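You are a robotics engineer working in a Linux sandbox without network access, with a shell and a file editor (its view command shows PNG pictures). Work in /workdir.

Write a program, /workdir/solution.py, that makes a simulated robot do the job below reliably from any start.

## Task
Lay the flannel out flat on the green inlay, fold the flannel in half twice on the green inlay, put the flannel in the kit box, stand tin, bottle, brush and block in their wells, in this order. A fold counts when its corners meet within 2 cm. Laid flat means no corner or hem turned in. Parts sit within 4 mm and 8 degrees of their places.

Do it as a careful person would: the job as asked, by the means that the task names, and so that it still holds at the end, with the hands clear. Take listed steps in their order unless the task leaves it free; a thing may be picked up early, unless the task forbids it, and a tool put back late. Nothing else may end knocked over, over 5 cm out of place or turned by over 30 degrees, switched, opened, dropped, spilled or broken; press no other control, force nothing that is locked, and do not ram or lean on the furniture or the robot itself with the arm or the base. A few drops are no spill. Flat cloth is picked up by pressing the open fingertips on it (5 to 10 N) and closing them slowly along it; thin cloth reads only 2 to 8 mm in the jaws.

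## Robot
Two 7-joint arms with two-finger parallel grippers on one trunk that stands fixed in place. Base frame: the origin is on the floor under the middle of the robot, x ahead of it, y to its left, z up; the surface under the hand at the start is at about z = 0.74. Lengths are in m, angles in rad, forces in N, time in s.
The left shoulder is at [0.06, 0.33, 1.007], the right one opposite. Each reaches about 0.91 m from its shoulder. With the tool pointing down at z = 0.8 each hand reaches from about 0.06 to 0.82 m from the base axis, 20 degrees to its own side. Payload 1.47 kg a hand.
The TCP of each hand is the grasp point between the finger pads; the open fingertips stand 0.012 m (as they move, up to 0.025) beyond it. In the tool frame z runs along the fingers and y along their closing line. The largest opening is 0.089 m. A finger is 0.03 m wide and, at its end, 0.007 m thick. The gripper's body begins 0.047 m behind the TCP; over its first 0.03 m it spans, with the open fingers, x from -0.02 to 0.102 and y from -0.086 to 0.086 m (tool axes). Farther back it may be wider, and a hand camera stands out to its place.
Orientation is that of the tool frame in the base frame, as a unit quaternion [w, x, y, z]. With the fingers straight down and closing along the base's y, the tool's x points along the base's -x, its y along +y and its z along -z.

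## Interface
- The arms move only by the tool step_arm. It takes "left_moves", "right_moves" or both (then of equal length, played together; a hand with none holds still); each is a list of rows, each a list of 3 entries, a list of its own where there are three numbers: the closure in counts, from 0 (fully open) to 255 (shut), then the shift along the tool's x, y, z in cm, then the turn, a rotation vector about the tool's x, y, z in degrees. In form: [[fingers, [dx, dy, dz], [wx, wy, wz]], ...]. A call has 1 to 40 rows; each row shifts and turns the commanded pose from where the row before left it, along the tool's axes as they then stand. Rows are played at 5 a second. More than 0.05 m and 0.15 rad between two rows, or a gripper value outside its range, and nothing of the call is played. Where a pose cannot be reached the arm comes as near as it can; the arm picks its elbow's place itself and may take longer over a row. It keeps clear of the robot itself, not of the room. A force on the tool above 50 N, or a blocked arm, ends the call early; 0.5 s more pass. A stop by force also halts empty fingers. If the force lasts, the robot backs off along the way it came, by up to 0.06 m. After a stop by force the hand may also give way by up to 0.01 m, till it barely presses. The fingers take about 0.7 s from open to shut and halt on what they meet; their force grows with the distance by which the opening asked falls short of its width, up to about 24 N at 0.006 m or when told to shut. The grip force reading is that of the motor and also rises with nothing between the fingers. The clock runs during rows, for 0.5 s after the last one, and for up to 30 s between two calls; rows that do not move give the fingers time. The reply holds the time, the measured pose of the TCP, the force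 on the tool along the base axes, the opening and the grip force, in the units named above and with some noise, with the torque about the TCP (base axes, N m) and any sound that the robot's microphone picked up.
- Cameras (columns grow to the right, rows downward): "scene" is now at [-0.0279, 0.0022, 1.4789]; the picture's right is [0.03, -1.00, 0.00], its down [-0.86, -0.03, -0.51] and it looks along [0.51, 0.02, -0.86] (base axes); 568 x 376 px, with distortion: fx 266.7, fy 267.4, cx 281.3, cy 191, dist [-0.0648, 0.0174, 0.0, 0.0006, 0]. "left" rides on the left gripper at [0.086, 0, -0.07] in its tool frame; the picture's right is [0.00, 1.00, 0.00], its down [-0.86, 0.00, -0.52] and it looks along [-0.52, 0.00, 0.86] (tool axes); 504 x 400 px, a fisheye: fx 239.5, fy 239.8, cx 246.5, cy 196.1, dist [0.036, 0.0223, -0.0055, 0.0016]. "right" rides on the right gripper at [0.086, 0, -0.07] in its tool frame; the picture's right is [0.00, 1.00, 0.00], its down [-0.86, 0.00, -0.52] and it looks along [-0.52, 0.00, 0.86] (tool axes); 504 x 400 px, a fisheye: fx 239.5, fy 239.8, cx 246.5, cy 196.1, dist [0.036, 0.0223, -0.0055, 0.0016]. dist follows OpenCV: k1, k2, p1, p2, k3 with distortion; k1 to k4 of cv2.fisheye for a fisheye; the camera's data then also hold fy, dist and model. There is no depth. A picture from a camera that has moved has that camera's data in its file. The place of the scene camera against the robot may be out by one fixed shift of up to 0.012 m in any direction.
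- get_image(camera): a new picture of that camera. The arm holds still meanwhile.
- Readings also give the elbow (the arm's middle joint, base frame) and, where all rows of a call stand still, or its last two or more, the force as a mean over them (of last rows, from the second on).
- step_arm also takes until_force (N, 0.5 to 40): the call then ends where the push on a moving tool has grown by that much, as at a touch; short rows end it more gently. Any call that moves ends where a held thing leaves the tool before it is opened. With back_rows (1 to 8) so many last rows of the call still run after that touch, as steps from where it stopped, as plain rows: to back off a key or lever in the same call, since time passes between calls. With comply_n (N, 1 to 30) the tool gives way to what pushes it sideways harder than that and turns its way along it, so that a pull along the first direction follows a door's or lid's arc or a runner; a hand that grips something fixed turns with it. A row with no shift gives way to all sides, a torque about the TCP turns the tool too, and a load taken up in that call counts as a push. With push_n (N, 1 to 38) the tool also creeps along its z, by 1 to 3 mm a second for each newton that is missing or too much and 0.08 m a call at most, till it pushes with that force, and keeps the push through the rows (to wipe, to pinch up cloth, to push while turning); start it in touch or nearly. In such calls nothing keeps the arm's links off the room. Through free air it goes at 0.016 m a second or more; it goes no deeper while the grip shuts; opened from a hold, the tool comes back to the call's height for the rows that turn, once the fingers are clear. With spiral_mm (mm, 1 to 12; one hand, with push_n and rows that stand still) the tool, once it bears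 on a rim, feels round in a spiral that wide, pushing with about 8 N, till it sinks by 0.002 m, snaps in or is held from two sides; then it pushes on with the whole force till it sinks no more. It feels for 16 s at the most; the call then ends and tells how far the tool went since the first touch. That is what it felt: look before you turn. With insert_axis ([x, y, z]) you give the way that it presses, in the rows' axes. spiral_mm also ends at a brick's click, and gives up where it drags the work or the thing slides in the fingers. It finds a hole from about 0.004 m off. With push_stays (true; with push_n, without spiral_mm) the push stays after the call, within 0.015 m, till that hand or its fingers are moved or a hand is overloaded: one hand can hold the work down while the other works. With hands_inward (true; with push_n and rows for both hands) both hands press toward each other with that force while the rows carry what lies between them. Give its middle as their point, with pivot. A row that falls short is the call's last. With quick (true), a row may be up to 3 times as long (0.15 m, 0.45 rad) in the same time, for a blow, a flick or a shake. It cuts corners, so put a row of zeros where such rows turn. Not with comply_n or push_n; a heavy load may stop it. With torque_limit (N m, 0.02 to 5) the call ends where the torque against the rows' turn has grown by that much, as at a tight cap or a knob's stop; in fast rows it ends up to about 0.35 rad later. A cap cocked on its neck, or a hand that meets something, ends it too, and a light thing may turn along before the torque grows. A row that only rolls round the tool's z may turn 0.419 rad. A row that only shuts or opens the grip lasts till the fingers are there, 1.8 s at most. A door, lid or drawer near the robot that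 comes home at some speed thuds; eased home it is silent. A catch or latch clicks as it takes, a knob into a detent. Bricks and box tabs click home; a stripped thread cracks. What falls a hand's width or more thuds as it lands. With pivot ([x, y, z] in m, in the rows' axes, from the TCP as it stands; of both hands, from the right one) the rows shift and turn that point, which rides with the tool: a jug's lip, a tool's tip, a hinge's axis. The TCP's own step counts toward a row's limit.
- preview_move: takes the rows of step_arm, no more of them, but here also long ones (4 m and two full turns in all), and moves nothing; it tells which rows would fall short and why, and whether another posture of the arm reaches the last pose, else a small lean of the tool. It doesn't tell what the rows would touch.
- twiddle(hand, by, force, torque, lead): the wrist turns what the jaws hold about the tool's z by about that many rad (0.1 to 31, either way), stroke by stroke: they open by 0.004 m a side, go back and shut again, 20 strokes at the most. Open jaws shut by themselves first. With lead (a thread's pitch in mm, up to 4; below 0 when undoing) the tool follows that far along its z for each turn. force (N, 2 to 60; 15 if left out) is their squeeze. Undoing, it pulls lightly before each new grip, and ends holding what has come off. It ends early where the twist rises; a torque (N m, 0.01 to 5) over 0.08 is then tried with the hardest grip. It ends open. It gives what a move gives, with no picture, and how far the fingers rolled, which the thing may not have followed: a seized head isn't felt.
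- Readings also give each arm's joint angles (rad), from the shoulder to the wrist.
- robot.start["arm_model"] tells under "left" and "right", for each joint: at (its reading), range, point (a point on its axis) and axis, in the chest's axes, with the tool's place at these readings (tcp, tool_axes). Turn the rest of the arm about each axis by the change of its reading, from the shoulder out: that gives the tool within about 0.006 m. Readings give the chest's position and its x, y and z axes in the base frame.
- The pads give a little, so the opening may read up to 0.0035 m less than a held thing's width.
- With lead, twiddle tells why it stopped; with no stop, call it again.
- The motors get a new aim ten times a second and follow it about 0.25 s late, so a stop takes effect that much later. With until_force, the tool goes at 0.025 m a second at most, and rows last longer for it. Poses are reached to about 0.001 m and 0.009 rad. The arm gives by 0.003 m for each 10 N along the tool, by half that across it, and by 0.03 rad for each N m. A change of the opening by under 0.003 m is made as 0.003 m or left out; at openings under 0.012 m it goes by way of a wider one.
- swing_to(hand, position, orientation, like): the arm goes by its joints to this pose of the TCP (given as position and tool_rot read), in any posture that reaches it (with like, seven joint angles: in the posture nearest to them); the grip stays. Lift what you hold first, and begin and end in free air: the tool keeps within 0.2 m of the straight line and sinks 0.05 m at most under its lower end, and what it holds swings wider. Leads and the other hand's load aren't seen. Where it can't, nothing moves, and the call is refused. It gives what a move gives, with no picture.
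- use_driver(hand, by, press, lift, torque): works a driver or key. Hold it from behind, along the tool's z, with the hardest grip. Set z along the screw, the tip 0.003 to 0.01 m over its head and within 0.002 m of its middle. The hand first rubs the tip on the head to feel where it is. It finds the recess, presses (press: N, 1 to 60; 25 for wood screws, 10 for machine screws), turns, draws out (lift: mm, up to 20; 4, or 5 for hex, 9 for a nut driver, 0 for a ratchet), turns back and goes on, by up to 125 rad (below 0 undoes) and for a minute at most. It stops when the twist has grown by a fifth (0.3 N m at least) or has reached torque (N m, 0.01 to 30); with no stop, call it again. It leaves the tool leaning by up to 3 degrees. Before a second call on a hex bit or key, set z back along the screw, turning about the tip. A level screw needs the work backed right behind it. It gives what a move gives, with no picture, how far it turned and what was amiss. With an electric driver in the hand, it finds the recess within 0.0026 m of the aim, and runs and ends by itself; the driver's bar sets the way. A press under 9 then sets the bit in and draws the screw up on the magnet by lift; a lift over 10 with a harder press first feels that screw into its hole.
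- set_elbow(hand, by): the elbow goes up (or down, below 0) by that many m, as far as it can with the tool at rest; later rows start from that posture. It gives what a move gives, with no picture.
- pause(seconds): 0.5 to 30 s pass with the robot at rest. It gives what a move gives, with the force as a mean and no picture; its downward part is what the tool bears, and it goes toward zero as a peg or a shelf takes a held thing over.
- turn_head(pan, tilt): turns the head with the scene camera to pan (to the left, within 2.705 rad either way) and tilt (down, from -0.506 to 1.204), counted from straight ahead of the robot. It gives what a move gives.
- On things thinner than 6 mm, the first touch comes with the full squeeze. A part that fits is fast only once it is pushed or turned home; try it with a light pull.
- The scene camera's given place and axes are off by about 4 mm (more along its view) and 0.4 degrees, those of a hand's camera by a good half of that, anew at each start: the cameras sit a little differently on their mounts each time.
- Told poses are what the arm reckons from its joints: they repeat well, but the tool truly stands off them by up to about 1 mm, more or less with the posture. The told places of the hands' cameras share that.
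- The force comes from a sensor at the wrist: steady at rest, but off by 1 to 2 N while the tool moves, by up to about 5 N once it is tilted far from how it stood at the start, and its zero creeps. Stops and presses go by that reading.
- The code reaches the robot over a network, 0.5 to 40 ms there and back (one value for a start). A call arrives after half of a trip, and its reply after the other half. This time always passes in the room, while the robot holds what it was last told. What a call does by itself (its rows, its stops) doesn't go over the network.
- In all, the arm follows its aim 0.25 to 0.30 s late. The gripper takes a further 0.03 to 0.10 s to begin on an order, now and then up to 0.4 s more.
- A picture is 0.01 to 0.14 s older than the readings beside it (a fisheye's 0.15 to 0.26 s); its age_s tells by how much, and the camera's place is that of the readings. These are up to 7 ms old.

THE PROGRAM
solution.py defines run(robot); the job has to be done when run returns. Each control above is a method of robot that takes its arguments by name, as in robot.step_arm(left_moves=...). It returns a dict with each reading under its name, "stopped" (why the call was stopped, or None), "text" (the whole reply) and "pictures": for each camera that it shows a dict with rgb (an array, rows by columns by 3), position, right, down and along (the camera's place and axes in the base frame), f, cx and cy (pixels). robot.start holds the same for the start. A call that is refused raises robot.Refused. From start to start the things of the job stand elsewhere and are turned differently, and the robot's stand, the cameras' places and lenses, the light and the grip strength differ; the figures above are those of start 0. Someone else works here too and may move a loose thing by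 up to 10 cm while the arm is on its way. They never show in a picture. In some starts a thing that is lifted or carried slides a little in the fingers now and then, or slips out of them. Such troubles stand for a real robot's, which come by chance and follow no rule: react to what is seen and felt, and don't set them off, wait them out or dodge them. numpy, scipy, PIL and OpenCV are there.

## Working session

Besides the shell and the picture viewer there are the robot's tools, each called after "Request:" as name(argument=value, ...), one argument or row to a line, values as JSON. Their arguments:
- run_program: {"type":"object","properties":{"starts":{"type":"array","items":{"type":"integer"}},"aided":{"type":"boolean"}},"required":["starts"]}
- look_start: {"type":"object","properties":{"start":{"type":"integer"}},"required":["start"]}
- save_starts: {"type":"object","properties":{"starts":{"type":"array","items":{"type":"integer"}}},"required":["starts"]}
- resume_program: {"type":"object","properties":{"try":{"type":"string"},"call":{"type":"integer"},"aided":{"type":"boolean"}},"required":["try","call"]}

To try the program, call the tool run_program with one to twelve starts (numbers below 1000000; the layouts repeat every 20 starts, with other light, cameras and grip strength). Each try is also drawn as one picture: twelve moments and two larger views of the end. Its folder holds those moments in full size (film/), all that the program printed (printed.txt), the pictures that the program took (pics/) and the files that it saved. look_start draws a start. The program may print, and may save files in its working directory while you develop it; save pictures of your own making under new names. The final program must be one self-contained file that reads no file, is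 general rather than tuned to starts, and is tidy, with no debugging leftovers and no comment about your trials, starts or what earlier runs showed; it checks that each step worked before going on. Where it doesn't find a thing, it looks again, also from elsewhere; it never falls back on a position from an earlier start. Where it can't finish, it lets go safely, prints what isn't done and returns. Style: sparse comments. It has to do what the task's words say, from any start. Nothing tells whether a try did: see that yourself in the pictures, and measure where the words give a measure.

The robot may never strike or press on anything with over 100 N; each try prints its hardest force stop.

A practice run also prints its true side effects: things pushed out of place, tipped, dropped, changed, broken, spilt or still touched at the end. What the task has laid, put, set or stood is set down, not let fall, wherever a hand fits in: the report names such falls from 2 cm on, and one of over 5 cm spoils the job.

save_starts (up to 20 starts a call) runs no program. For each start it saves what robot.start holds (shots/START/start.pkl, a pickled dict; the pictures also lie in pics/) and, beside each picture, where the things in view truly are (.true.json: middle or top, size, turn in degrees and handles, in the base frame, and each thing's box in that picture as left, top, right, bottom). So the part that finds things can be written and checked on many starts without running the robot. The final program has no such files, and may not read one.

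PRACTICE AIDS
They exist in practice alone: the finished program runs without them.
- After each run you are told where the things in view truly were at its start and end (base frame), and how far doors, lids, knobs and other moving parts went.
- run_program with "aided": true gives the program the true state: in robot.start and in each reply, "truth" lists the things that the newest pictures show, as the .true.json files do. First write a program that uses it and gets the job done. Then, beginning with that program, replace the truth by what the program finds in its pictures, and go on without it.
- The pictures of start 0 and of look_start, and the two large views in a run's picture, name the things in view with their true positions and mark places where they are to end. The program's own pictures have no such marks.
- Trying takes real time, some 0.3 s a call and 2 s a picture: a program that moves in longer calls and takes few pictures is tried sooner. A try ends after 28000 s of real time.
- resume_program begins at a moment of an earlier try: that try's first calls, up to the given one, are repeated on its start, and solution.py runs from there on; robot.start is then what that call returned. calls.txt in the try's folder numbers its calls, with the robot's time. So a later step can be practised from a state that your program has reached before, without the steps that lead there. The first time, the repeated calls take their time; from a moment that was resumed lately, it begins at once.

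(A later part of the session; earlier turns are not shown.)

```bash
cd /workdir && cat src/80_pincers.py src/50_cloth.py
```

```text
TIP = 0.025
PINCH = 0.04
ONE_LAYER, TWO_LAYERS = 0.0012, 0.0026
CLOSING = [PINCH, PINCH, PINCH, 0.031, 0.022, 0.0135, 0, 0]
OPENING = [0, 0, 0.014, 0.022, 0.03, 0.038, 0.046, 0.046]


def low_edge(R):
    """Where along their width leaning fingertips bear on the table."""
    return -0.015 * float(np.clip(12 * R[2, 0], -1, 1))


class Hold:
    """Two pinches on the flannel, and how the hands stand to the line from the right one to the left one."""

    def __init__(self, poses, apart=0.0):
        self.apart = apart
        self.edge = {h: low_edge(R) for h, (_, R) in poses.items()}
        left, right = ((poses[h][0] + poses[h][1] @ (self.edge[h], 0, TIP))[:2] for h in HANDS)
        self.mid, self.angle, self.span = (left + right) / 2, bearing(left - right), norm(left - right)
        self.turn = {h: aim_of(R)[0] - self.angle for h, (_, R) in poses.items()}


class Pincers:
    """Pinches cloth up, carries it and lets it go, with one hand or both."""

    def __init__(self, scene):
        self.scene, self.table, self.rig = scene, scene.table, scene.rig

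    def pose(self, hand, xy, z, heading, lean=(0.0, 0.0), edge=None):
        """The tool pose with the fingertips at a height over a place; near the table both are equally high."""
        def place(R):
            x = low_edge(R) if edge is None else edge
            return at(xy, self.table.z + z + 0.015 * abs(R[2, 0]) + x * R[2, 0]) - R @ (x, 0, TIP)

        if z < 0.02:
            try:
                return self.rig.reach(hand, place, heading, lean, toward(heading))
            except Unreachable:
                pass
        p, R = self.rig.reach(hand, place, heading, lean)
        if z < 0.005 and abs(R[2, 1]) > 0.11:
            raise Unreachable
        return p, R

    def pair(self, hold, mid, z, angle, span=None, roll=0.0, sway=0.0):
        """Both hands' poses in a hold, their wrists leaning ahead by roll and to the left by sway."""
        e = toward(angle)
        return {h: self.pose(h, mid + SIDES[h] * e * (span or hold.span) / 2, z, angle + hold.turn[h],
                             roll * across(e) - (SIDES[h] * hold.apart + sway) * e, hold.edge[h]) for h in HANDS}

    def glide(self, hold, start, end, **lean):
        """Stages between two (middle, height, angle) of a hold."""
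        (mid0, z0, angle0), (mid1, z1, angle1) = start, end
        twist = wrap(angle1 - angle0)
        n = int(max(norm(mid1 - mid0) / 0.1, abs(z1 - z0) / 0.12, abs(twist) / 11)) + 1
        return [self.pair(hold, mid0 + u * (mid1 - mid0), z0 + u * (z1 - z0), angle0 + u * twist, **lean)
                for u in np.arange(1, n + 1) / n]

    def poses(self):
        return {h: (self.rig.place(h), self.rig.axes(h)) for h in HANDS}

    def raised(self, poses, height, opening=None):
        return {h: (p + UP * height, R, opening) for h, (p, R) in poses.items()}

    def ways(self, stages):
        return {h: [stage[h] for stage in stages] for h in stages[0]}

    def clearance(self, hand, q, opening):
        points, radii = self.rig.balls(hand, q, opening)
        return np.min(self.scene.distance(points[2:]) - radii[2:])

    def feasible(self, stages, start=None):
        """Whether the arms can go through the stages, from where they are or from some poses."""
        if start and not self.fits(start):
            return False
        q = {h: self.rig.joints(h) for h in HANDS}
        q.update({h: self.rig.posture(h, *pose) for h, pose in (start or {}).items()})
        if any(joints is None for joints in q.values()):
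            return False
        state = start and {h: (*pose, PINCH) for h, pose in {**self.poses(), **start}.items()}
        poses = self.rig.route(self.ways(stages), start=state)
        return self.rig.rehearse(poses, q, self.clearance)[0] > (0.006 if start else 0.0)

    def holding(self, hands=HANDS):
        return all(self.rig.opening[h] == 0 and self.rig.width(h) > 0.0007 for h in hands)

    def go(self, stages, step=0.035, **options):
        """Carry the cloth through the stages; tells whether it is still held at their end."""
        if not self.feasible(stages):
            return False
        stopped = self.rig.move(self.ways(stages), step, 0.1, **options)
        return not stopped and self.rig.arrived(self.ways(stages)) and self.holding(stages[0])

    def hover(self, poses, opening=PINCH):
        ways = self.ways([self.raised(poses, 0.09, opening)])
        if self.rig.fly(ways, drift=0.3):
            return True
        if len(poses) == 2:
            self.table.park()
            return all(self.rig.fly({h: ways[h]}, drift=0.3) for h in ('right', 'left'))
        return False

    def fits(self, poses):
        """Whether the open fingers stand clear of the box and the things."""
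        fingers = finger_balls(PINCH)
        return all(np.min(self.scene.distance(p + fingers[:, :3] @ R.T) - fingers[:, 3]) > 0.012 for p, R in poses.values())

    def press(self, hands, openings, force, staying=None):
        """Keep the fingertips on the table with a force while the jaws move.

        A hand with a direction in staying moves so that its finger on that side stays where it stands.
        """
        moves = {}
        for hand in hands:
            way = self.rig.axes(hand).T @ at((staying or {}).get(hand, (0, 0)), 0) * 100
            steps = -np.diff(np.maximum(np.r_[self.rig.opening[hand], openings], 0.003)) / 2
            moves[hand + '_moves'] = [[counts(w), (way * s).tolist(), [0, 0, 0]] for w, s in zip(openings, steps)]
            self.rig.opening[hand] = openings[-1]
        self.rig.call('step_arm', push_n=force, **moves)

    def wipe(self, hand, out):
        """Press and open the jaws, so that one finger stays while the other one slides outward."""
        side = np.sign(self.rig.axes(hand)[:2, 1] @ out)
        widths = np.r_[0.014, 0.014, np.linspace(0.014, 0.08, 9), 0.08]
        rows = [[counts(new), [0, 50 * side * (new - old), 100 * (fingertip(old) - fingertip(new))], [0, 0, 0]]
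                for old, new in zip(widths, widths[1:])]
        self.rig.opening[hand] = widths[-1]
        self.rig.call('step_arm', push_n=6, **{hand + '_moves': rows})
        self.lift([hand], 0.09)

    def lift(self, hands, height, **options):
        self.rig.move({h: [(self.rig.place(h) + UP * height, None)] for h in hands}, **options)

    def pinch(self, tries, force, taken=None, staying=None):
        """Pinch at one set of poses after the other, until each hand holds cloth and passes the test taken."""
        todo = list(tries[0])
        for poses in tries:
            poses = {h: poses[h] for h in todo}
            self.rig.move(self.ways([self.raised(poses, 0.03, PINCH), poses]), 0.03)
            self.press(todo, CLOSING, force, staying)
            self.lift(todo, 0.04, rest=3)
            todo = [h for h in todo if self.rig.width(h) < ONE_LAYER or (taken and not taken(h))]
            if not todo:
                return True
            self.unpinch([h for h in todo if self.holding([h])], staying)
        return False

    def unpinch(self, hands, staying=None):
        """Put a pinch back and smooth it out."""
        if hands:
            self.lift(hands, self.table.z + TIP + 0.006 - min(self.rig.place(h)[2] for h in hands), step=0.012)
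            self.press(hands, OPENING, 6, staying)
            self.lift(hands, 0.03)

    def release(self, hands=HANDS, onward=(0.0, 0.0)):
        """Open a little and lift the hands away."""
        self.rig.move({h: [(None, None, 0.022), (None, None), (self.rig.place(h) + at(onward, 0.03), None),
                           (self.rig.place(h) + at(onward, 0.1), None)] for h in hands})

    def abandon(self, home):
        """Bring whatever is still held back over the inlay, lower it and let go."""
        rig = self.rig
        hands = [h for h in HANDS if self.holding([h])]
        for hand in HANDS:
            if hand not in hands and rig.place(hand)[2] < self.table.z + 0.1:
                self.release([hand])
        try:
            if len(hands) == 2:
                hold = Hold(self.poses(), 15.0 * (norm(rig.place('left') - rig.place('right')) < 0.2))
                low = rig.place('left')[2] < self.table.z + 0.12 and self.table.on_inlay(hold.mid)
                high = (hold.mid, 0.3, hold.angle)
                stages = [self.pair(hold, hold.mid, 0.02, hold.angle)] if low else [
                    self.pair(hold, *high), *self.glide(hold, high, (home - (0.08, 0), 0.3, 90)),
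                    *self.glide(hold, (home - (0.08, 0), 0.3, 90), (home + (0.06, 0), 0.03, 90))]
                self.go(stages)
            elif hands:
                hand, p = hands[0], rig.place(hands[0])
                self.table.park(*set(HANDS) - {hand})
                heading, side = aim_of(rig.axes(hand))[0], np.array([0, SIDES[hand]])
                low = p[2] < self.table.z + 0.12 and self.table.on_inlay(p)
                spots = [(p, 0.02)] if low else [(p, 0.42), (home - 0.1 * side, 0.42), (home + 0.1 * side, 0.03)]
                self.go([{hand: self.pose(hand, xy[:2], z, heading)} for xy, z in spots])
        except Unreachable:
            pass
        if hands:
            self.release(hands)
SIDE = 0.312


class Shape:
    """The flannel's silhouette on the table, with its pointed places."""

    def __init__(self, grid, mask):
        self.grid, self.mask = grid, mask
        self.area = mask.sum() * grid.cell ** 2
        self.mid = grid.xy[mask].mean(0)
        line = ndimage.gaussian_filter1d(grid.outline(mask), 1.0, axis=0, mode='wrap')
        if np.sum(line[:, 0] * np.roll(line[:, 1], -1) - line[:, 1] * np.roll(line[:, 0], -1)) < 0:
            line = line[::-1]
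        arc = np.r_[0, np.cumsum(np.linalg.norm(np.diff(line, axis=0, append=line[:1]), axis=1))]
        even = np.arange(0, arc[-1], 0.002)
        self.line = np.stack([np.interp(even, arc, np.r_[c, c[0]]) for c in line.T], -1)

    def cover(self, xy, radius):
        offsets = self.grid.cell * (np.argwhere(disc(radius / self.grid.cell)) - np.ceil(radius / self.grid.cell))
        return float(self.grid.read(self.mask, xy + offsets).mean())

    def nearest(self, xy):
        return self.line[np.argmin(np.linalg.norm(self.line - xy, axis=1))]

    def tips(self, widest=140):
        """Convex vertices as (place, inward direction, angle)."""
        a, b = np.roll(self.line, 11, 0) - self.line, np.roll(self.line, -11, 0) - self.line
        angle = np.degrees(np.arctan2(b[:, 0] * a[:, 1] - b[:, 1] * a[:, 0], np.sum(a * b, 1))) % 360
        peaks = np.flatnonzero((angle == ndimage.minimum_filter1d(angle, 19, mode='wrap')) & (angle < widest))
        return [(self.line[i], unit(unit(a[i]) + unit(b[i])), angle[i]) for i in peaks]

    def bulge(self, a, b):
        """How far the outline strays from the straight line between two of its points."""
        i, j = sorted(np.argmin(np.linalg.norm(self.line - end, axis=1)) for end in (a, b))
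        off = np.abs((self.line - a) @ across(unit(b - a)))
        return min(off[i:j + 1].max(), np.r_[off[j:], off[:i + 1]].max())

    def pinch_near(self, xy, closing, opening, share=0.6):
        """The pinch nearest to a place at which both fingertips stand on cloth."""
        steps = np.arange(-0.06, 0.0601, 0.002)
        spots = xy + np.stack(np.meshgrid(steps, steps), -1).reshape(-1, 2)
        pad = np.array([u * across(closing) + v * closing for u in np.linspace(-0.014, 0.014, 8) for v in (-0.002, 0.002)])
        stand = [self.grid.read(self.mask, spots[:, None] + pad + s * (opening / 2 + 0.003) * closing).mean(1)
                 for s in (-1, 1)]
        cost = np.linalg.norm(spots - xy, axis=1) + 0.3 * np.maximum(share - np.minimum(*stand), 0)
        return spots[np.argmin(cost)]


class Quad:
    """The four-sided figure that fits a silhouette, with its corners counterclockwise."""

    def __init__(self, shape):
        line = np.roll(shape.line, -np.argmax(np.linalg.norm(shape.line - shape.mid, axis=1)), 0)
        opposite = np.argmax(np.linalg.norm(line - line[0], axis=1))
        off = (line - line[0]) @ across(line[opposite] - line[0])
        ends = [0, np.argmin(off[:opposite]), opposite, opposite + np.argmax(off[opposite:]), len(line)]
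        edges = []
        for i, j in zip(ends, ends[1:]):
            part = line[np.linspace(0.9 * i + 0.1 * j, 0.1 * i + 0.9 * j, 60).astype(int) % len(line)]
            normal = np.linalg.svd(part - part.mean(0))[2][1]
            edges.append(np.r_[normal, normal @ part.mean(0)])
        pairs = np.stack([np.roll(edges, 1, 0), edges], 1)
        self.corners = np.array([np.linalg.lstsq(pair[:, :2], pair[:, 2], rcond=None)[0] for pair in pairs])
        following = np.roll(self.corners, -1, 0)
        self.mid, self.middles = self.corners.mean(0), (self.corners + following) / 2
        self.sides = np.linalg.norm(following - self.corners, axis=1)
        self.diagonals = np.linalg.norm(self.corners[:2] - self.corners[2:], axis=1)
        ways = (following - self.corners) / self.sides[:, None]
        self.outward = np.array([unit(way) for way in np.roll(ways, 1, 0) - ways])
        self.gaps = np.array([np.linalg.norm(line - corner, axis=1).min() for corner in self.corners])
        self.blunt = self.gaps.max()
        self.stray = np.abs(line @ np.array(edges)[:, :2].T - np.array(edges)[:, 2]).min(1).max()

    def shifts(self, side):
        """The shortest moves that take the corners to those of a square."""
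        spokes = (self.corners - self.mid) @ (1, 1j)
        turns = 1j ** np.arange(4)
        moves = side / np.sqrt(2) * turns * np.exp(1j * np.angle(np.sum(spokes / turns))) - spokes
        return np.c_[moves.real, moves.imag]

    def corner_at(self, xy):
        return int(np.argmin(np.linalg.norm(self.corners - xy, axis=1)))

    def facing(self, direction):
        """The number of the side that faces most toward a direction."""
        return int(np.argmax([unit(middle - self.mid) @ direction for middle in self.middles]))


def cloth_plan(table, cam, height=0.003):
    """Plan views of where a picture shows the flannel, and of where it can tell."""
    grid, z = table.grid, table.z + height
    sure = (cam.blue < -0.52) & (cam.red > 0.2) & (cam.red < 0.56) & (cam.value > 25) & ~cam.hidden
    likely = (cam.red > 0.19) & (cam.blue < -0.2) & (cam.value > 12) & ~cam.hidden
    sure, likely = (grid.warp(cam, image, z) > 0.5 for image in (sure, likely))
    on_inlay = np.all((grid.xy > table.low + 0.006) & (grid.xy < table.high - 0.006), -1)
    sure = largest(grow(shrink(sure, 1), 2)) & sure
    mask = sure | (likely & on_inlay & grow(sure, 5))
    mask = ndimage.binary_fill_holes(shrink(grow(mask, 1.5), 1.5))
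    return largest(mask), grid.warp(cam, cam.hidden, z, 1.0) < 0.5
```

```bash
cd /workdir && cat src/30_rig.py src/90_run.py src/72_scene.py && cat dev/harness.py dev/h2.py dev/h3.py dev/x9.py
```

```text
OPENINGS = [0.0, 0.0056, 0.0121, 0.0187, 0.0328, 0.0468, 0.068, 0.0887]
COUNTS = [255, 240, 220, 200, 160, 120, 60, 0]


# Balls that wrap a gripper and its camera: x, y, z in the tool's axes, and radius.
HAND_BALLS = np.array([
    [0, 0.01, 0.005, 0.02], [0, -0.01, 0.005, 0.02], [0, 0.03, -0.055, 0.027], [0, -0.03, -0.055, 0.027],
    [0, 0.018, -0.1, 0.037], [0, -0.018, -0.1, 0.037], [0, 0, -0.16, 0.048], [0, 0, -0.205, 0.045],
    [0, 0, -0.255, 0.047], [-0.04, 0, -0.1, 0.026], [0.097, 0, -0.085, 0.023], [0.06, 0, -0.11, 0.016]])


def fingertip(opening):
    """How far the fingertips stand beyond the TCP."""
    return float(np.interp(opening, [0.03, 0.045, 0.06, 0.075, 0.0887], [0.025, 0.0235, 0.021, 0.0172, 0.012]))


def finger_balls(opening):
    """Small balls that wrap the two fingers, as in HAND_BALLS."""
    heights = np.linspace(fingertip(opening) - 0.0035, -0.03, 7)
    radii = 0.0035 + 0.14 * (heights[0] - heights)
    return np.array([(x * (0.015 - r), y * (opening / 2 + r), z, r)
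                     for z, r in zip(heights, radii) for x in (-1, 0, 1) for y in (-1, 1)])


def counts(width):
    return int(round(np.interp(width, OPENINGS, COUNTS)))


class Rig:
    """The two arms and the cameras, commanded in the base frame."""

    def __init__(self, robot):
        self.robot = robot
        self.now = robot.start
        chest = np.array(self.now['chest position'], float)
        self.chain = {h: Chain(self.now['arm_model'][h], chest, self.now['chest axes']) for h in HANDS}
        self.wall, self.ceiling = -np.inf, np.inf
        self.opening = {h: self.width(h) if self.width(h) > 0.009 else 0.0 for h in HANDS}

    def call(self, name, **args):
        reply = getattr(self.robot, name)(**args)
        if 'left_position' in reply:
            self.now = reply
        return reply

    def look(self, camera):
        return Cam(self.call('get_image', camera=camera)['pictures'][camera])

    def place(self, hand):
        return np.array(self.now[hand + '_position'], float)

    def axes(self, hand):
        w, x, y, z = self.now[hand + '_tool_rot']
        return Rotation.from_quat([x, y, z, w]).as_matrix()

    def joints(self, hand):
        return np.array(self.now[hand + '_joint angles'], float)

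    def width(self, hand):
        return float(self.now[hand + '_gripper_width'])

    def force(self, hand):
        return np.array(self.now.get(hand + '_mean force', self.now[hand + '_force']), float)

    def azimuth(self, hand, p):
        return bearing(p[:2] - self.chain[hand].point[0][:2])

    def elbow_turn(self, hand, p, R):
        """The third joint's angle: the right arm reaches left partly by it, to keep its elbow off the wall."""
        return 0.5 * np.radians(max(self.azimuth(hand, p - 0.15 * R[:, 2]), 0.0)) if hand == 'right' else 0.0

    def posture(self, hand, p, R):
        """Joint angles for a pose with the elbow up; None if out of reach."""
        chain = self.chain[hand]
        side = chain.axis[0][2]
        az = self.azimuth(hand, p - 0.15 * R[:, 2])
        roll, third = np.radians(wrap(aim_of(R)[0] - az)), self.elbow_turn(hand, p, R)
        q = chain.solve(p, R, [side * np.radians(az) - third, 0.2, third, 1.9, 0, 1.0, -side * roll], lean=third)
        if q is None:
            return None
        q[[4, 6]] = wrap(q[[4, 6]], 2 * np.pi)
        return q if chain.allows(q) else None

    def comfortable(self, hand, p, R, bend=0.75):
        q = self.posture(hand, p, R)
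        return q is not None and bend < q[3] < 2.97 and self.off_wall(hand, q) > 0.008

    def off_wall(self, hand, q):
        points, radii = self.balls(hand, q, 0.0887)
        return np.min(points[:, 1] - radii) - self.wall

    def reach(self, hand, place, heading, lean=(0.0, 0.0), along=None):
        """The pose place(axes) with no more added lean (outward, or only along a line) than the arm needs."""
        out = toward(self.azimuth(hand, place(aim(heading, lean))))
        if along is not None:
            out = along * np.sign(along @ out)
        for more in sorted(range(-30, 46, 3), key=abs):
            R = aim(heading, lean + more * out)
            if self.comfortable(hand, place(R), R, 0.96):
                return place(R), R
        raise Unreachable

    def swing(self, hand, p, R):
        """Go to a pose by the joints, higher up if the hand would dip toward the table on the way."""
        p0, R0 = self.place(hand), self.axes(hand)
        for lift in (0.0, 0.05, 0.1):
            q0 = self.chain[hand].solve(p0 + lift * UP, R0, self.joints(hand))
            q1 = self.posture(hand, p + lift * UP, R)
            if q0 is None or q1 is None:
                return
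            path = [self.balls(hand, q, 0.0887) for q in np.linspace(q0, q1, 16)]
            sides, lows = np.array([np.min(points[:, 1:] - radii[:, None], 0) for points, radii in path]).T
            if sides.min() < min(sides[0] - 0.004, self.wall):
                return
            if lows.min() > min(lows[0] - lift, lows[-1] - lift, self.ceiling) - 0.005:
                break
        if lift and self.move({hand: [(p0 + lift * UP, None)]}):
            return
        x, y, z, w = Rotation.from_matrix(R).as_quat()
        try:
            reply = self.call('swing_to', hand=hand, position=(p + lift * UP).tolist(),
                              orientation=[w, x, y, z], like=q1.tolist())
        except self.robot.Refused:
            return
        if reply['stopped']:
            raise Unreachable('the %s arm is blocked' % hand)
        if lift:
            self.move({hand: [(p, R)]}, rest=1)

    def balls(self, hand, q, opening):
        tcp, R, points, axes = self.chain[hand].frames(q)
        local = HAND_BALLS[:, :3].copy()
        local[:4, 1] += np.sign(local[:4, 1]) * opening * np.array([0.45, 0.45, 0.35, 0.35])
        elbow, wrist = points[3], points[5]
        bend = wrist + axes[4] * (axes[4] @ (elbow - wrist))
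        fore, yoke = bend - wrist, wrist - 0.055 * axes[5]
        limb = [wrist, yoke, yoke + 0.2 * fore, wrist + 0.45 * fore, wrist + 0.7 * fore, bend, elbow]
        return np.vstack([tcp + local @ R.T, limb]), np.r_[HAND_BALLS[:, 3], 0.05, 0.047, 0.042, 0.058, 0.058, 0.07, 0.11]

    def room(self, q, opening):
        """The least gap between the two arms, or from an arm to the wall."""
        (a, ra), (b, rb) = (self.balls(h, q[h], opening[h]) for h in HANDS)
        between = np.min(np.linalg.norm(a[:, None] - b, axis=-1) - ra[:, None] - rb)
        return min(between, np.min(b[:, 1] - rb) - self.wall + 0.004)

    def rehearse(self, poses, q=None, clearance=None):
        """Follow poses in thought as the arm would; gives the least gap (-1 if it can't) and the last joints."""
        q = dict(q or {h: self.joints(h) for h in HANDS})
        opening, gap = dict(self.opening), np.inf
        for stage in zip(*poses.values()):
            for hand, (p, R, width) in zip(poses, stage):
                q[hand], opening[hand] = self.chain[hand].solve(p, R, q[hand], rounds=10), width
                if q[hand] is None or not self.chain[hand].allows(q[hand]):
                    return -1.0, None
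                if clearance:
                    gap = min(gap, clearance(hand, q[hand], width))
            gap = min(gap, self.room(q, opening))
            if gap < -0.01:
                return gap, None
        return gap, q

    def route(self, ways, step=0.045, rate=0.12, start=None):
        """Rows' poses through each hand's waypoints (place, axes[, opening]); None keeps the value."""
        state = dict(start or {h: (self.place(h), self.axes(h), self.opening[h]) for h in ways})
        poses = {h: [] for h in ways}
        for stage in zip(*ways.values()):
            legs, rows = {}, 1
            for hand, point in zip(ways, stage):
                p0, R0, w0 = state[hand]
                p1, R1, w1 = [old if new is None else new for new, old in zip((*point, None), state[hand])]
                (h0, l0), (h1, l1) = aim_of(R0), aim_of(R1)
                a0, a1 = self.azimuth(hand, p0), self.azimuth(hand, p1)
                twist = wrap(h1 - h0)
                if max(norm(l0), norm(l1)) < 40 and abs(twist) > 12:
                    twist = a1 + wrap(h1 - a1) - a0 - wrap(h0 - a0)  # never through the wrist's end stop
                swept = np.radians(np.hypot(twist, norm(l1 - l0)))
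                rows = max(rows, int(np.ceil(norm(p1 - p0) / step)), int(np.ceil(swept / rate)))
                legs[hand] = (p0, p1 - p0, h0, twist, l0, l1 - l0, w0, w1 - w0)
                state[hand] = (np.asarray(p1, float), R1, w1)
            for hand, (p0, dp, h0, dh, l0, dl, w0, dw) in legs.items():
                poses[hand] += [(p0 + u * dp, aim(h0 + u * dh, l0 + u * dl), w0 + u * dw)
                                for u in np.arange(1, rows + 1) / rows]
        return poses

    def play(self, poses, **options):
        rows = {}
        for hand, path in poses.items():
            p, R = self.place(hand), self.axes(hand)
            rows[hand] = []
            for q, S, width in path:
                rows[hand].append([counts(width), np.round(R.T @ (q - p) * 100, 4).tolist(),
                                   np.round(np.degrees(turn_of(R.T @ S)), 4).tolist()])
                p, R = q, S
        for i in range(0, max(map(len, rows.values())), 40):
            reply = self.call('step_arm', **{h + '_moves': r[i:i + 40] for h, r in rows.items()}, **options)
            for hand, path in poses.items():
                self.opening[hand] = path[min(i + 39, len(path) - 1)][2]
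            if reply['stopped']:
                return reply['stopped']
        return None

    def move(self, ways, step=0.045, rate=0.12, rest=0, **options):
        poses = self.route(ways, step, rate)
        return self.play({h: path + path[-1:] * rest for h, path in poses.items()}, **options)

    def fly(self, ways, drift=0.7):
        """Free moves of empty hands: along the waypoints if the arms can, else by the joints to the last one."""
        poses = self.route(ways, 0.09, 0.26)
        gap, q = self.rehearse(poses)
        if gap > 0.004 and all(abs(q[h][2] - self.elbow_turn(h, *poses[h][-1][:2])) < drift for h in ways):
            if self.play({h: path + path[-1:] * 2 for h, path in poses.items()}, quick=True):
                return False
        if not self.arrived(poses):
            try:
                for hand in list(ways) * len(ways):
                    if not self.arrived({hand: poses[hand]}):
                        self.swing(hand, *poses[hand][-1][:2])
            except Unreachable:
                return False
            widths = {h: path[-1][2] for h, path in poses.items() if counts(path[-1][2]) != counts(self.opening[h])}
            if widths and self.arrived(poses):
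                self.grip(widths)
        return self.arrived(poses)

    def arrived(self, poses, slack=0.012):
        return all(norm(self.place(h) - path[-1][0]) < slack and norm(turn_of(self.axes(h).T @ path[-1][1])) < 0.06
                   for h, path in poses.items())

    def grip(self, widths, rows=1, rest=0, **options):
        moves = {}
        for hand, width in widths.items():
            way = list(np.linspace(self.opening[hand], width, rows + 1)[1:]) + [width] * rest
            moves[hand + '_moves'] = [[counts(w), [0, 0, 0], [0, 0, 0]] for w in way]
            self.opening[hand] = width
        return self.call('step_arm', **moves, **options)['stopped']


def run(robot):
    rig = Rig(robot)
    table = Table(rig)
    table.survey(table.read(Cam(robot.start['pictures']['scene']), 'scene'))
    table.calibrate()
    scene = Scene(table)
    scene.survey([kind.name for kind in KINDS])
    try:
        Flannel(scene).put_away()
        if ITEMS:
            table.park('left')
            scene.survey([kind.name for kind in KINDS])
            scene.study_box('tin')
            for kind in KINDS:
                Stower(scene).stow(kind)
    except Trouble as trouble:
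        print('Not done:', trouble)
    table.park()
class Scene:
    """What is known of the box and the four things, kept up by the right hand's camera."""

    LOOKOUTS = [(-0.02, -0.36, 0.42, 0), (0.12, -0.2, 0.32, 30), (0.1, -0.46, 0.32, 0), (-0.12, -0.2, 0.34, 60),
                (0.02, 0.0, 0.34, 30), (-0.1, -0.45, 0.34, 90), (0.05, 0.12, 0.3, 60), (0.2, -0.34, 0.26, 0)]

    def __init__(self, table):
        self.table, self.rig = table, table.rig
        self.box = None
        self.things = {}
        self.stowed = []

    def survey(self, wanted=()):
        """Look over the table, from more and more places until the box and the wanted things show."""
        cams, box, things = [], None, {}
        for dx, dy, height, heading in self.LOOKOUTS:
            cam = self.table.view('right', self.table.mid + (dx, dy), height, heading)
            if cam is None:
                continue
            cams.append(cam)
            box = box or self.spot_box(cam)
            if len(cams) < 3:
                continue
            for kind in KINDS:
                if kind.name not in things and kind.name not in self.stowed:
                    thing = locate(self.table, cams, kind)
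                    if thing:
                        things[kind.name] = thing
            if box and all(name in things for name in wanted):
                break
        if box is None:
            raise Trouble('the kit box is not to be seen')
        self.box, self.things = box, things

    def find_box(self):
        """Check from above that the box stands where it stood, else look for it anew."""
        self.table.park('left')
        cam = self.table.view('right', self.box.mid, 0.3, self.rig.azimuth('right', self.box.mid))
        box = cam and self.spot_box(cam)
        if box and norm(box.mid - self.box.mid) < 0.01:
            self.box = box
        else:
            self.survey()

    def spot_box(self, cam):
        box = Box.search(self.table, cam)
        return box if box and box.refine(cam, self.empty_wells()) else None

    def empty_wells(self):
        return [name for name in Box.WELLS if name not in self.stowed]

    def around(self, xy):
        """Close pictures of a place from three sides."""
        cams = []
        azimuth = self.rig.azimuth('right', xy)
        offsets = [-115, 0, 115]
        if wrap(aim_of(self.rig.axes('right'))[0] - azimuth) > 0:
            offsets.reverse()
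        for offset in offsets:
            heading = azimuth + offset
            p = at(xy + 0.025 * toward(heading), self.table.z + 0.125)
            try:
                pose = self.rig.reach('right', lambda R: p, heading)
            except Unreachable:
                continue
            if self.rig.fly({'right': [(*pose, 0.0887)]}):
                cams.append(self.table.look('right'))
        return cams

    def inspect(self, kind):
        """A thing's pose from close by."""
        for _ in range(4):
            known = self.things.get(kind.name)
            if known:
                thing = locate(self.table, self.around(known.mid[:2]), kind, known.mid)
                if thing:
                    self.things[kind.name] = thing
                    if norm(thing.mid - known.mid) < 0.03:
                        return thing
                    continue
            self.survey([kind.name])
        raise Trouble('the %s is not to be found' % kind.name)

    def study_box(self, *wells):
        """Fit the box from close pictures around some of its wells, and give the pictures."""
        for _ in range(3):
            spot = np.mean([self.box.well(name) for name in wells], 0)
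            cams = self.around(spot)
            fits = [Box(self.box.mid, self.box.yaw, self.box.z) for _ in cams]
            fits = [box for box, cam in zip(fits, cams) if box.refine(cam, self.empty_wells())]
            if len(fits) >= 2 and np.ptp([box.well(wells[-1]) for box in fits], axis=0).max() < 0.005:
                self.box = Box(np.mean([box.mid for box in fits], 0), np.mean([box.yaw for box in fits]), self.box.z)
                return cams
            if fits and not self.empty_wells():
                return cams
            self.survey()
        raise Trouble('the wells are not to be seen')

    def seat(self, kind, yaw=0.0):
        """A thing's pose when it stands in its well."""
        z = self.table.z + Box.FLOOR + kind.length / 2
        return Thing(kind, at(self.box.well(kind.name), z), spin(self.box.yaw + yaw))

    def in_well(self, thing):
        off = thing.mid - self.seat(thing.kind).mid
        return thing.match > 0.45 and norm(off[:2]) < 0.008 and abs(off[2]) < 0.007 and thing.tilt < 9

    def is_seated(self, kind, cams):
        seat = self.seat(kind.sunk(Box.INSERT - Box.FLOOR))
        return self.in_well(seat.fitted([Peep(cam, seat.kind, seat.mid, 0.002) for cam in cams], 10, 0.1))

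    def distance(self, points, skip=None):
        """From points to the box and to the things that stand about."""
        things = [thing for name, thing in self.things.items() if name != skip]
        things += [self.seat(kind) for kind in KINDS if kind.name in self.stowed]
        return np.min([solid.distance(points) for solid in [self.box, *things]], 0)

    def clearance(self, hand, q, opening, skip=None, held=None):
        """The least gap from an arm, and from what it holds, to the things on the table and to the table."""
        p, R = self.rig.chain[hand].frames(q)[:2]
        points, radii = (part[2:] for part in self.rig.balls(hand, q, opening))
        gap = np.min(points[:, 2] - radii) - self.table.z
        fingers = finger_balls(opening)
        fine = np.vstack([fingers, [(0.102, y, -0.047, 0.002) for y in (-0.025, 0.025)]])
        if held:
            skin = held.kind.skin @ held.axes.T + held.mid
            fine = np.vstack([fine, np.c_[skin, np.zeros(len(skin))]])
            gap = min(gap, np.min((p + skin @ R.T)[:, 2]) - self.table.z)
        points, radii = np.vstack([points, p + fine[:, :3] @ R.T]), np.r_[radii, fine[:, 3]]
        return min(gap, np.min(self.distance(points, skip) - radii))



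import time, pickle, os
LOG=open('log.txt','w')
def log(*a):
    print(*[np.round(x,3).tolist() if isinstance(x,np.ndarray) else (round(x,4) if isinstance(x,float) else x) for x in a],file=LOG,flush=True)
SIG={0: [0.3876, 0.0573, 1.0599, 0.3857, -0.2556, 1.0872], 1: [0.3799, 0.0943, 1.0846, 0.4148, -0.2048, 1.0568], 2: [0.4628, -0.0019, 1.0597, 0.3746, -0.272, 1.0838], 3: [0.4435, 0.131, 0.9928, 0.4373, -0.3595, 1.0657], 4: [0.5456, 0.023, 1.0247, 0.4425, -0.3324, 1.0427], 5: [0.458, 0.0667, 1.0228, 0.4466, -0.4063, 1.0471], 6: [0.459, 0.1976, 1.0661, 0.4168, -0.201, 1.0218], 7: [0.4353, 0.1566, 1.0369, 0.4126, -0.2095, 1.0839], 8: [0.5431, 0.2445, 0.9837, 0.4229, -0.1883, 1.0356], 9: [0.4124, 0.2106, 1.0703, 0.4273, -0.1774, 1.0203], 10: [0.4446, 0.128, 1.0173, 0.4519, -0.3261, 0.9855], 11: [0.3824, 0.0851, 1.0727, 0.4457, -0.3304, 0.9954], 12: [0.382, 0.0863, 1.0654, 0.4189, -0.1965, 1.0215], 13: [0.4242, 0.1855, 1.0547, 0.4494, -0.2082, 0.9867], 14: [0.4311, 0.1686, 1.0001, 0.5445, -0.2361, 0.9974], 15: [0.4528, 0.096, 1.0515, 0.4699, -0.4212, 1.0164], 16: [0.3804, 0.0925, 1.0735, 0.4689, -0.2561, 1.003], 17: [0.3783, 0.1026, 1.0764, 0.4141, -0.206, 1.0503], 18: [0.445, 0.1275, 1.0225, 0.4028, -0.2274, 1.0442], 19: [0.4343, 0.158, 0.996, 0.4686, -0.256, 0.9996]}
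def layout(robot):
    v=np.array(robot.start['left_position']+robot.start['right_position'])
    return min(SIG,key=lambda k:np.linalg.norm(v-SIG[k]))
STATE={'n':0,'truth':None,'tag':'','t0':time.time()}
_call=Rig.call
def call(self,name,**k):
    t=time.time(); STATE['n']+=1
    try: r=_call(self,name,**k)
    except self.robot.Refused as e:
        log('#',STATE['n'],name,'REFUSED',e); raise
    if r.get('truth'): STATE['truth']=r['truth']
    extra=[l for l in r['text'].split('head pan')[-1].split('\n')[1:] if not l.startswith('stopped')] if 'head pan' in r['text'] else ''
    hs=[h for h in HANDS if h+'_moves' in k or k.get('hand')==h]
    log('#',STATE['n'],name,k.get('camera',''),'t=%s'%r.get('t'),'(%.0f)'%(time.time()-t),(r.get('stopped') or '')[:110],extra or '',
        *['%s %s F%s w%s/%s'%(h[0],r[h+'_position'],r[h+'_force'],r[h+'_gripper_width'],r[h+'_finger_force']) for h in hs if h+'_position' in r])
    if name=='get_image':
        pickle.dump({'pic':r['pictures'][k['camera']],'cam':k['camera'],'truth':r.get('truth'),'last':{a:b for a,b in self.now.items() if a not in('pictures','arm_model')}},open('p%03d_%s.pkl'%(STATE['n'],STATE['tag'] or k['camera']),'wb'))
    return r
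Rig.call=call
_play=Rig.play
def play(self,poses,**k):
    why=_play(self,poses,**k)
    off={h:norm(self.place(h)-p[-1][0]) for h,p in poses.items()}
    if not why and max(off.values())>0.004 and not k.get('push_n'): log('   SHORT',{h:round(v,3) for h,v in off.items()},[l for l in self.now['text'].split('\n') if not l.startswith(('left_','right_','chest','head','t:'))],*[self.joints(h) for h in off])
    return why
Rig.play=play
def true(name,top=False):
    for x in STATE['truth'] or []:
        if x['name']==name and (name!='kit box' or ('top' in x)==top): return x
def corners(say=True):
    f=true('flannel')
    if f and say: log('   TRUE cloth',f['own_corners'],f['lies_open'],f['top_z'],{k:v for k,v in f.items() if k not in('own_corners','lies_open','top_z','name','corners','centre')})
    return f and np.array(f['own_corners'])
def snap(rig,cam,tag):
    STATE['tag']=tag; c=rig.look(cam); STATE['tag']=''; return c
def boot(robot,n):
    "rig and table at a resumed moment of start n"
    s=pickle.load(open('/workdir/shots/%d/start.pkl'%n,'rb'))
    robot.start.setdefault('arm_model',s['arm_model'])
    if 'left_position' not in robot.start: robot.start.update(robot.pause(seconds=0.5))
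    rig=Rig(robot); t=Table(rig); t.survey(t.read(Cam(s['pictures']['scene']),'scene')); STATE['truth']=robot.start.get('truth'); return rig,t
def save_state(scene):
    t=scene.table
    pickle.dump({'table':{k:v for k,v in t.__dict__.items() if k not in('rig','grid')},'wall':t.rig.wall,'box':(scene.box.mid,scene.box.yaw,scene.box.z),'things':[(x.kind.name,x.mid,x.axes) for x in scene.things.values()]},open('state.pkl','wb'))
def boot2(robot,run):
    n=int(run.split('start')[-1])%20
    rig,t=boot(robot,n); s=pickle.load(open('/workdir/runs/%s/state.pkl'%run,'rb')); t.__dict__.update(s['table']); rig.wall=s['wall']
    sc=Scene(t); sc.box=Box(*s['box']); K={k.name:k for k in KINDS}; sc.things={n:Thing(K[n],m,a) for n,m,a in s['things']}
    return rig,t,sc
def variant():
    "next number from a counter shared by parallel tries"
    for k in range(100):
        try: os.mkdir('/workdir/state/v%d'%k); return k
        except FileExistsError: pass
FULL={'tin':'polish tin','bottle':'cleaner bottle','brush':'round brush','block':'buffing block'}
def cmp(th):
    x=th and true(FULL[th.kind.name])
    return th and (th.kind.name,np.round(th.mid,4).tolist(),'tilt %.1f match %.2f'%(th.tilt,th.match),x and ('err',np.round((th.mid-x['centre'])*1e3,1).tolist(),x['tilt']))
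def wrapm(cls,name,after,tag=None):
    f=getattr(cls,name)
    def g(self,*a,**k):
        if tag: STATE['tag']=tag
        r=f(self,*a,**k); after(self,r,*a); return r
    setattr(cls,name,g)
wrapm(Scene,'survey',lambda s,r,*a:log('SURVEY',s.box.mid,s.box.yaw,*[cmp(t) for t in s.things.values()]),'survey')
wrapm(Scene,'inspect',lambda s,r,*a:log('INSPECT',cmp(r)),'insp')
wrapm(Scene,'study_box',lambda s,r,*a:log('BOX',s.box.mid.round(4).tolist(),s.box.yaw,true('kit box') and true('kit box')['centre']),'box')
wrapm(Scene,'is_seated',lambda s,r,k,c:log('SEATED',r,k.name,s.box.well(k.name).round(4).tolist(),true(FULL[k.name])))
for nm in('seat','stand','lay'): wrapm(Stower,'plan_'+nm,lambda s,r,th,nm=nm:log('PLAN',nm,r and (np.round(th.held_from(*r[0]).axis,2).tolist(),np.round(r[1].mid,3).tolist(),round(aim_of(r[0][1])[0]))))
wrapm(Stower,'pick',lambda s,r,*a:log('PICK',r),'pre')
wrapm(Stower,'carry',lambda s,r,*a:log('CARRY',r))
wrapm(Stower,'insert',lambda s,r,*a:log('INSERT',r))
def cloth_obstacle(t,cam):
    m=cloth_plan(t,cam)[0]; g=t.grid; d=(ndimage.distance_transform_edt(~m)*g.cell).astype(np.float32); f=Scene.distance
    def distance(self,points,skip=None):
        ij=np.clip(np.round(g.index(points)).astype(int),0,np.array(g.shape)-1)
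        return np.minimum(f(self,points,skip),np.hypot(d[ij[...,0],ij[...,1]],np.maximum(points[...,2]-0.77,0))+0.02)
    Scene.distance=distance
def qs(s):
    q=Quad(s); return 'area %.2f sides %s diag %s blunt %.0f stray %.0f'%(s.area/SIDE**2,np.round(q.sides*1e3).astype(int).tolist(),np.round(q.diagonals*1e3).astype(int).tolist(),q.blunt*1e3,q.stray*1e3)
def tc():
    f=true('flannel')
    if not f: return ''
    C=np.array(f['own_corners']); D=np.round(1e3*np.array([norm(C[i]-C[j]) for i,j in((0,1),(1,2),(2,3),(3,0),(0,2),(1,3))])).astype(int).tolist()
    return '| open %s d %s'%(f['lies_open'],D)
def tuck(s):
    f=true('flannel')
    if not f or s.area<0.7*SIDE**2: return ''
    q=Quad(s); C=np.array(f['own_corners'])[:,:2]; k=q.facing(toward(0))
    return 'tuck FR,FL,NL,NR %s'%[int(1e3*np.linalg.norm(C-q.corners[(k+i)%4],axis=1).min()) for i in range(4)]
wrapm(Flannel,'overview',lambda s,r,*a:log('VIEW',STATE['n'],qs(r),tc(),tuck(r)),'over')
wrapm(Flannel,'closer',lambda s,r,sh,h,tip:r[1] is None and log('GONE',h,tip),'close')
wrapm(Flannel,'unmoved',lambda s,r,*a:r or log('MOVED'),'hover')
wrapm(Flannel,'draw_out',lambda s,r,*a:(STATE.update(tag='cone'),log('DRAW',STATE['n'],r)))
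wrapm(Flannel,'plan_spread',lambda s,r,*a:log('SPREAD',r and (np.round(r[0]['left'],2).tolist(),np.round(r[0]['right'],2).tolist(),[round(x) for x in r[2].values()],r[3])))
wrapm(Flannel,'hang_and_lay',lambda s,r,*a:log('LAID',STATE['n'],r,round(norm(np.subtract(*s.let_go_at)),3) if r else ''))
for nm in('smooth','wipe_open','turn_over','fetch','flatten','drape','into_box'): wrapm(Flannel,nm,lambda s,r,*a,nm=nm:log(nm.upper(),STATE['n'],r if isinstance(r,bool) else ''))
wrapm(Flannel,'is_folded',lambda s,r,sh,k:log('FOLDED',k,r))
wrapm(Flannel,'is_in_box',lambda s,r,sh:log('INBOX',r,np.abs(s.scene.box.local(sh.line)-Box.BAY).max(0)))
wrapm(Pincers,'abandon',lambda s,r,*a:log('ABANDON',STATE['n']))
wrapm(Pincers,'pinch',lambda s,r,t,*a:log('PINCH',STATE['n'],r,[s.rig.width(h) for h in t[0]]))
wrapm(Pincers,'go',lambda s,r,*a:r or log('GOFAIL',STATE['n'],[s.rig.width(h) for h in HANDS]))
wrapm(Table,'fit_mounts',lambda *a:0); STATE['tag']='cal'
_run=run
def run(robot):
    STATE['truth']=robot.start.get('truth')
    try: _run(robot)
    except Exception:
        import traceback; log('CRASH',traceback.format_exc()); print('crash')
    log('END',STATE['n'],round(time.time()-STATE['t0']))
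wrapm(Flannel,'is_lifted',lambda s,r,h,xy:log('LIFTED',STATE['n'],r,s.rig.width(h),tc()),'lift')
wrapm(Pincers,'unpinch',lambda s,r,h,*a:h and log('UNPINCH',STATE['n']))
LIMIT=1650
_ov=Flannel.overview
def overview(self,*a,**k):
    if STATE.get('flat') and time.time()-STATE['t0']>LIMIT: raise Trouble('time')
    return _ov(self,*a,**k)
Flannel.overview=overview
_fl=Flannel.flatten
def flatten(self,s):
    STATE['flat']=True; s=_fl(self,s); STATE['flat']=False
    C=np.array(true('flannel')['own_corners']); STATE['top']=np.argsort(C[:,0])[:2]; STATE['C']=C; log('NOTE flat',C); return s
Flannel.flatten=flatten
def pairs():
    C=np.array(true('flannel')['own_corners'])[:,:2]; T=STATE['top']; out=[]
    for t in T:
        b=[k for k in ((t+1)%4,(t-1)%4) if k not in T][0]; out.append((C[t],C[b]))
    return sorted(out,key=lambda p:p[0][0])
def rel(): return [[int(round(1e3*(t-b)@toward(a))) for a in(115,25)] for t,b in pairs()]
def peek(self,tag,eye,h,heading,lean,op=0.0887):
    STATE['tag']=tag; return self.table.view('left',eye-0.1*h*toward(heading),h,heading,lean,op)
def align(self,shape):
    log('NOTE fold1',rel())
    if not self.is_folded(shape,1): return shape
    e,u=toward(115),toward(25)
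    for rep in range(2):
        q=Quad(shape); hem=q.middles[q.facing(e)]
        peek(self,'hemA',hem+0.11*e,0.17,115,-15)
        peek(self,'hemB',hem+0.08*e,0.11,115,-5)
        if rep==0:
            for s in(-1,1): peek(self,'hemC',hem+0.16*e+s*0.13*u,0.11,115,-15)
        P=pairs(); d=np.array([b-0.005*e-t for t,b in P])
        if rep or np.linalg.norm(d,axis=1).max()<0.004: break
        spots=np.array([t-0.022*e-s*0.022*u for (t,b),s in zip(P,(-1,1))])
        self.rig.move({'left':[(self.rig.place('left')+UP*0.08,None)]})
        self.smooth(shape,spots,d,0.005)
        shape=self.overview(shape.mid,0.42,0.005); log('NOTE aligned',np.round(d*1e3).tolist(),rel(),'bottom moved',[np.round(1e3*(b1-b0)).tolist() for (_,b0),(_,b1) in zip(P,pairs())])
    self.rig.move({'left':[(self.rig.place('left')+UP*0.08,None)]})
    return shape
Flannel.align=align
_f2=Flannel.fold_twice
def fold_twice(self,shape):
    shape=_f2(self,shape); log('NOTE fold2',np.array(true('flannel')['own_corners']))
    if shape.area<0.33*SIDE**2:
        q=Quad(shape); c=q.corners[q.corner_at(q.mid+(-1,1))]
        peek(self,'stackA',c+(-0.07,0.08),0.12,110,-10); peek(self,'stackB',c+(0.04,0.1),0.12,90,-10)
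        self.rig.move({'left':[(self.rig.place('left')+UP*0.1,None)]})
    return shape
Flannel.fold_twice=fold_twice
ATTEMPTS=3
```

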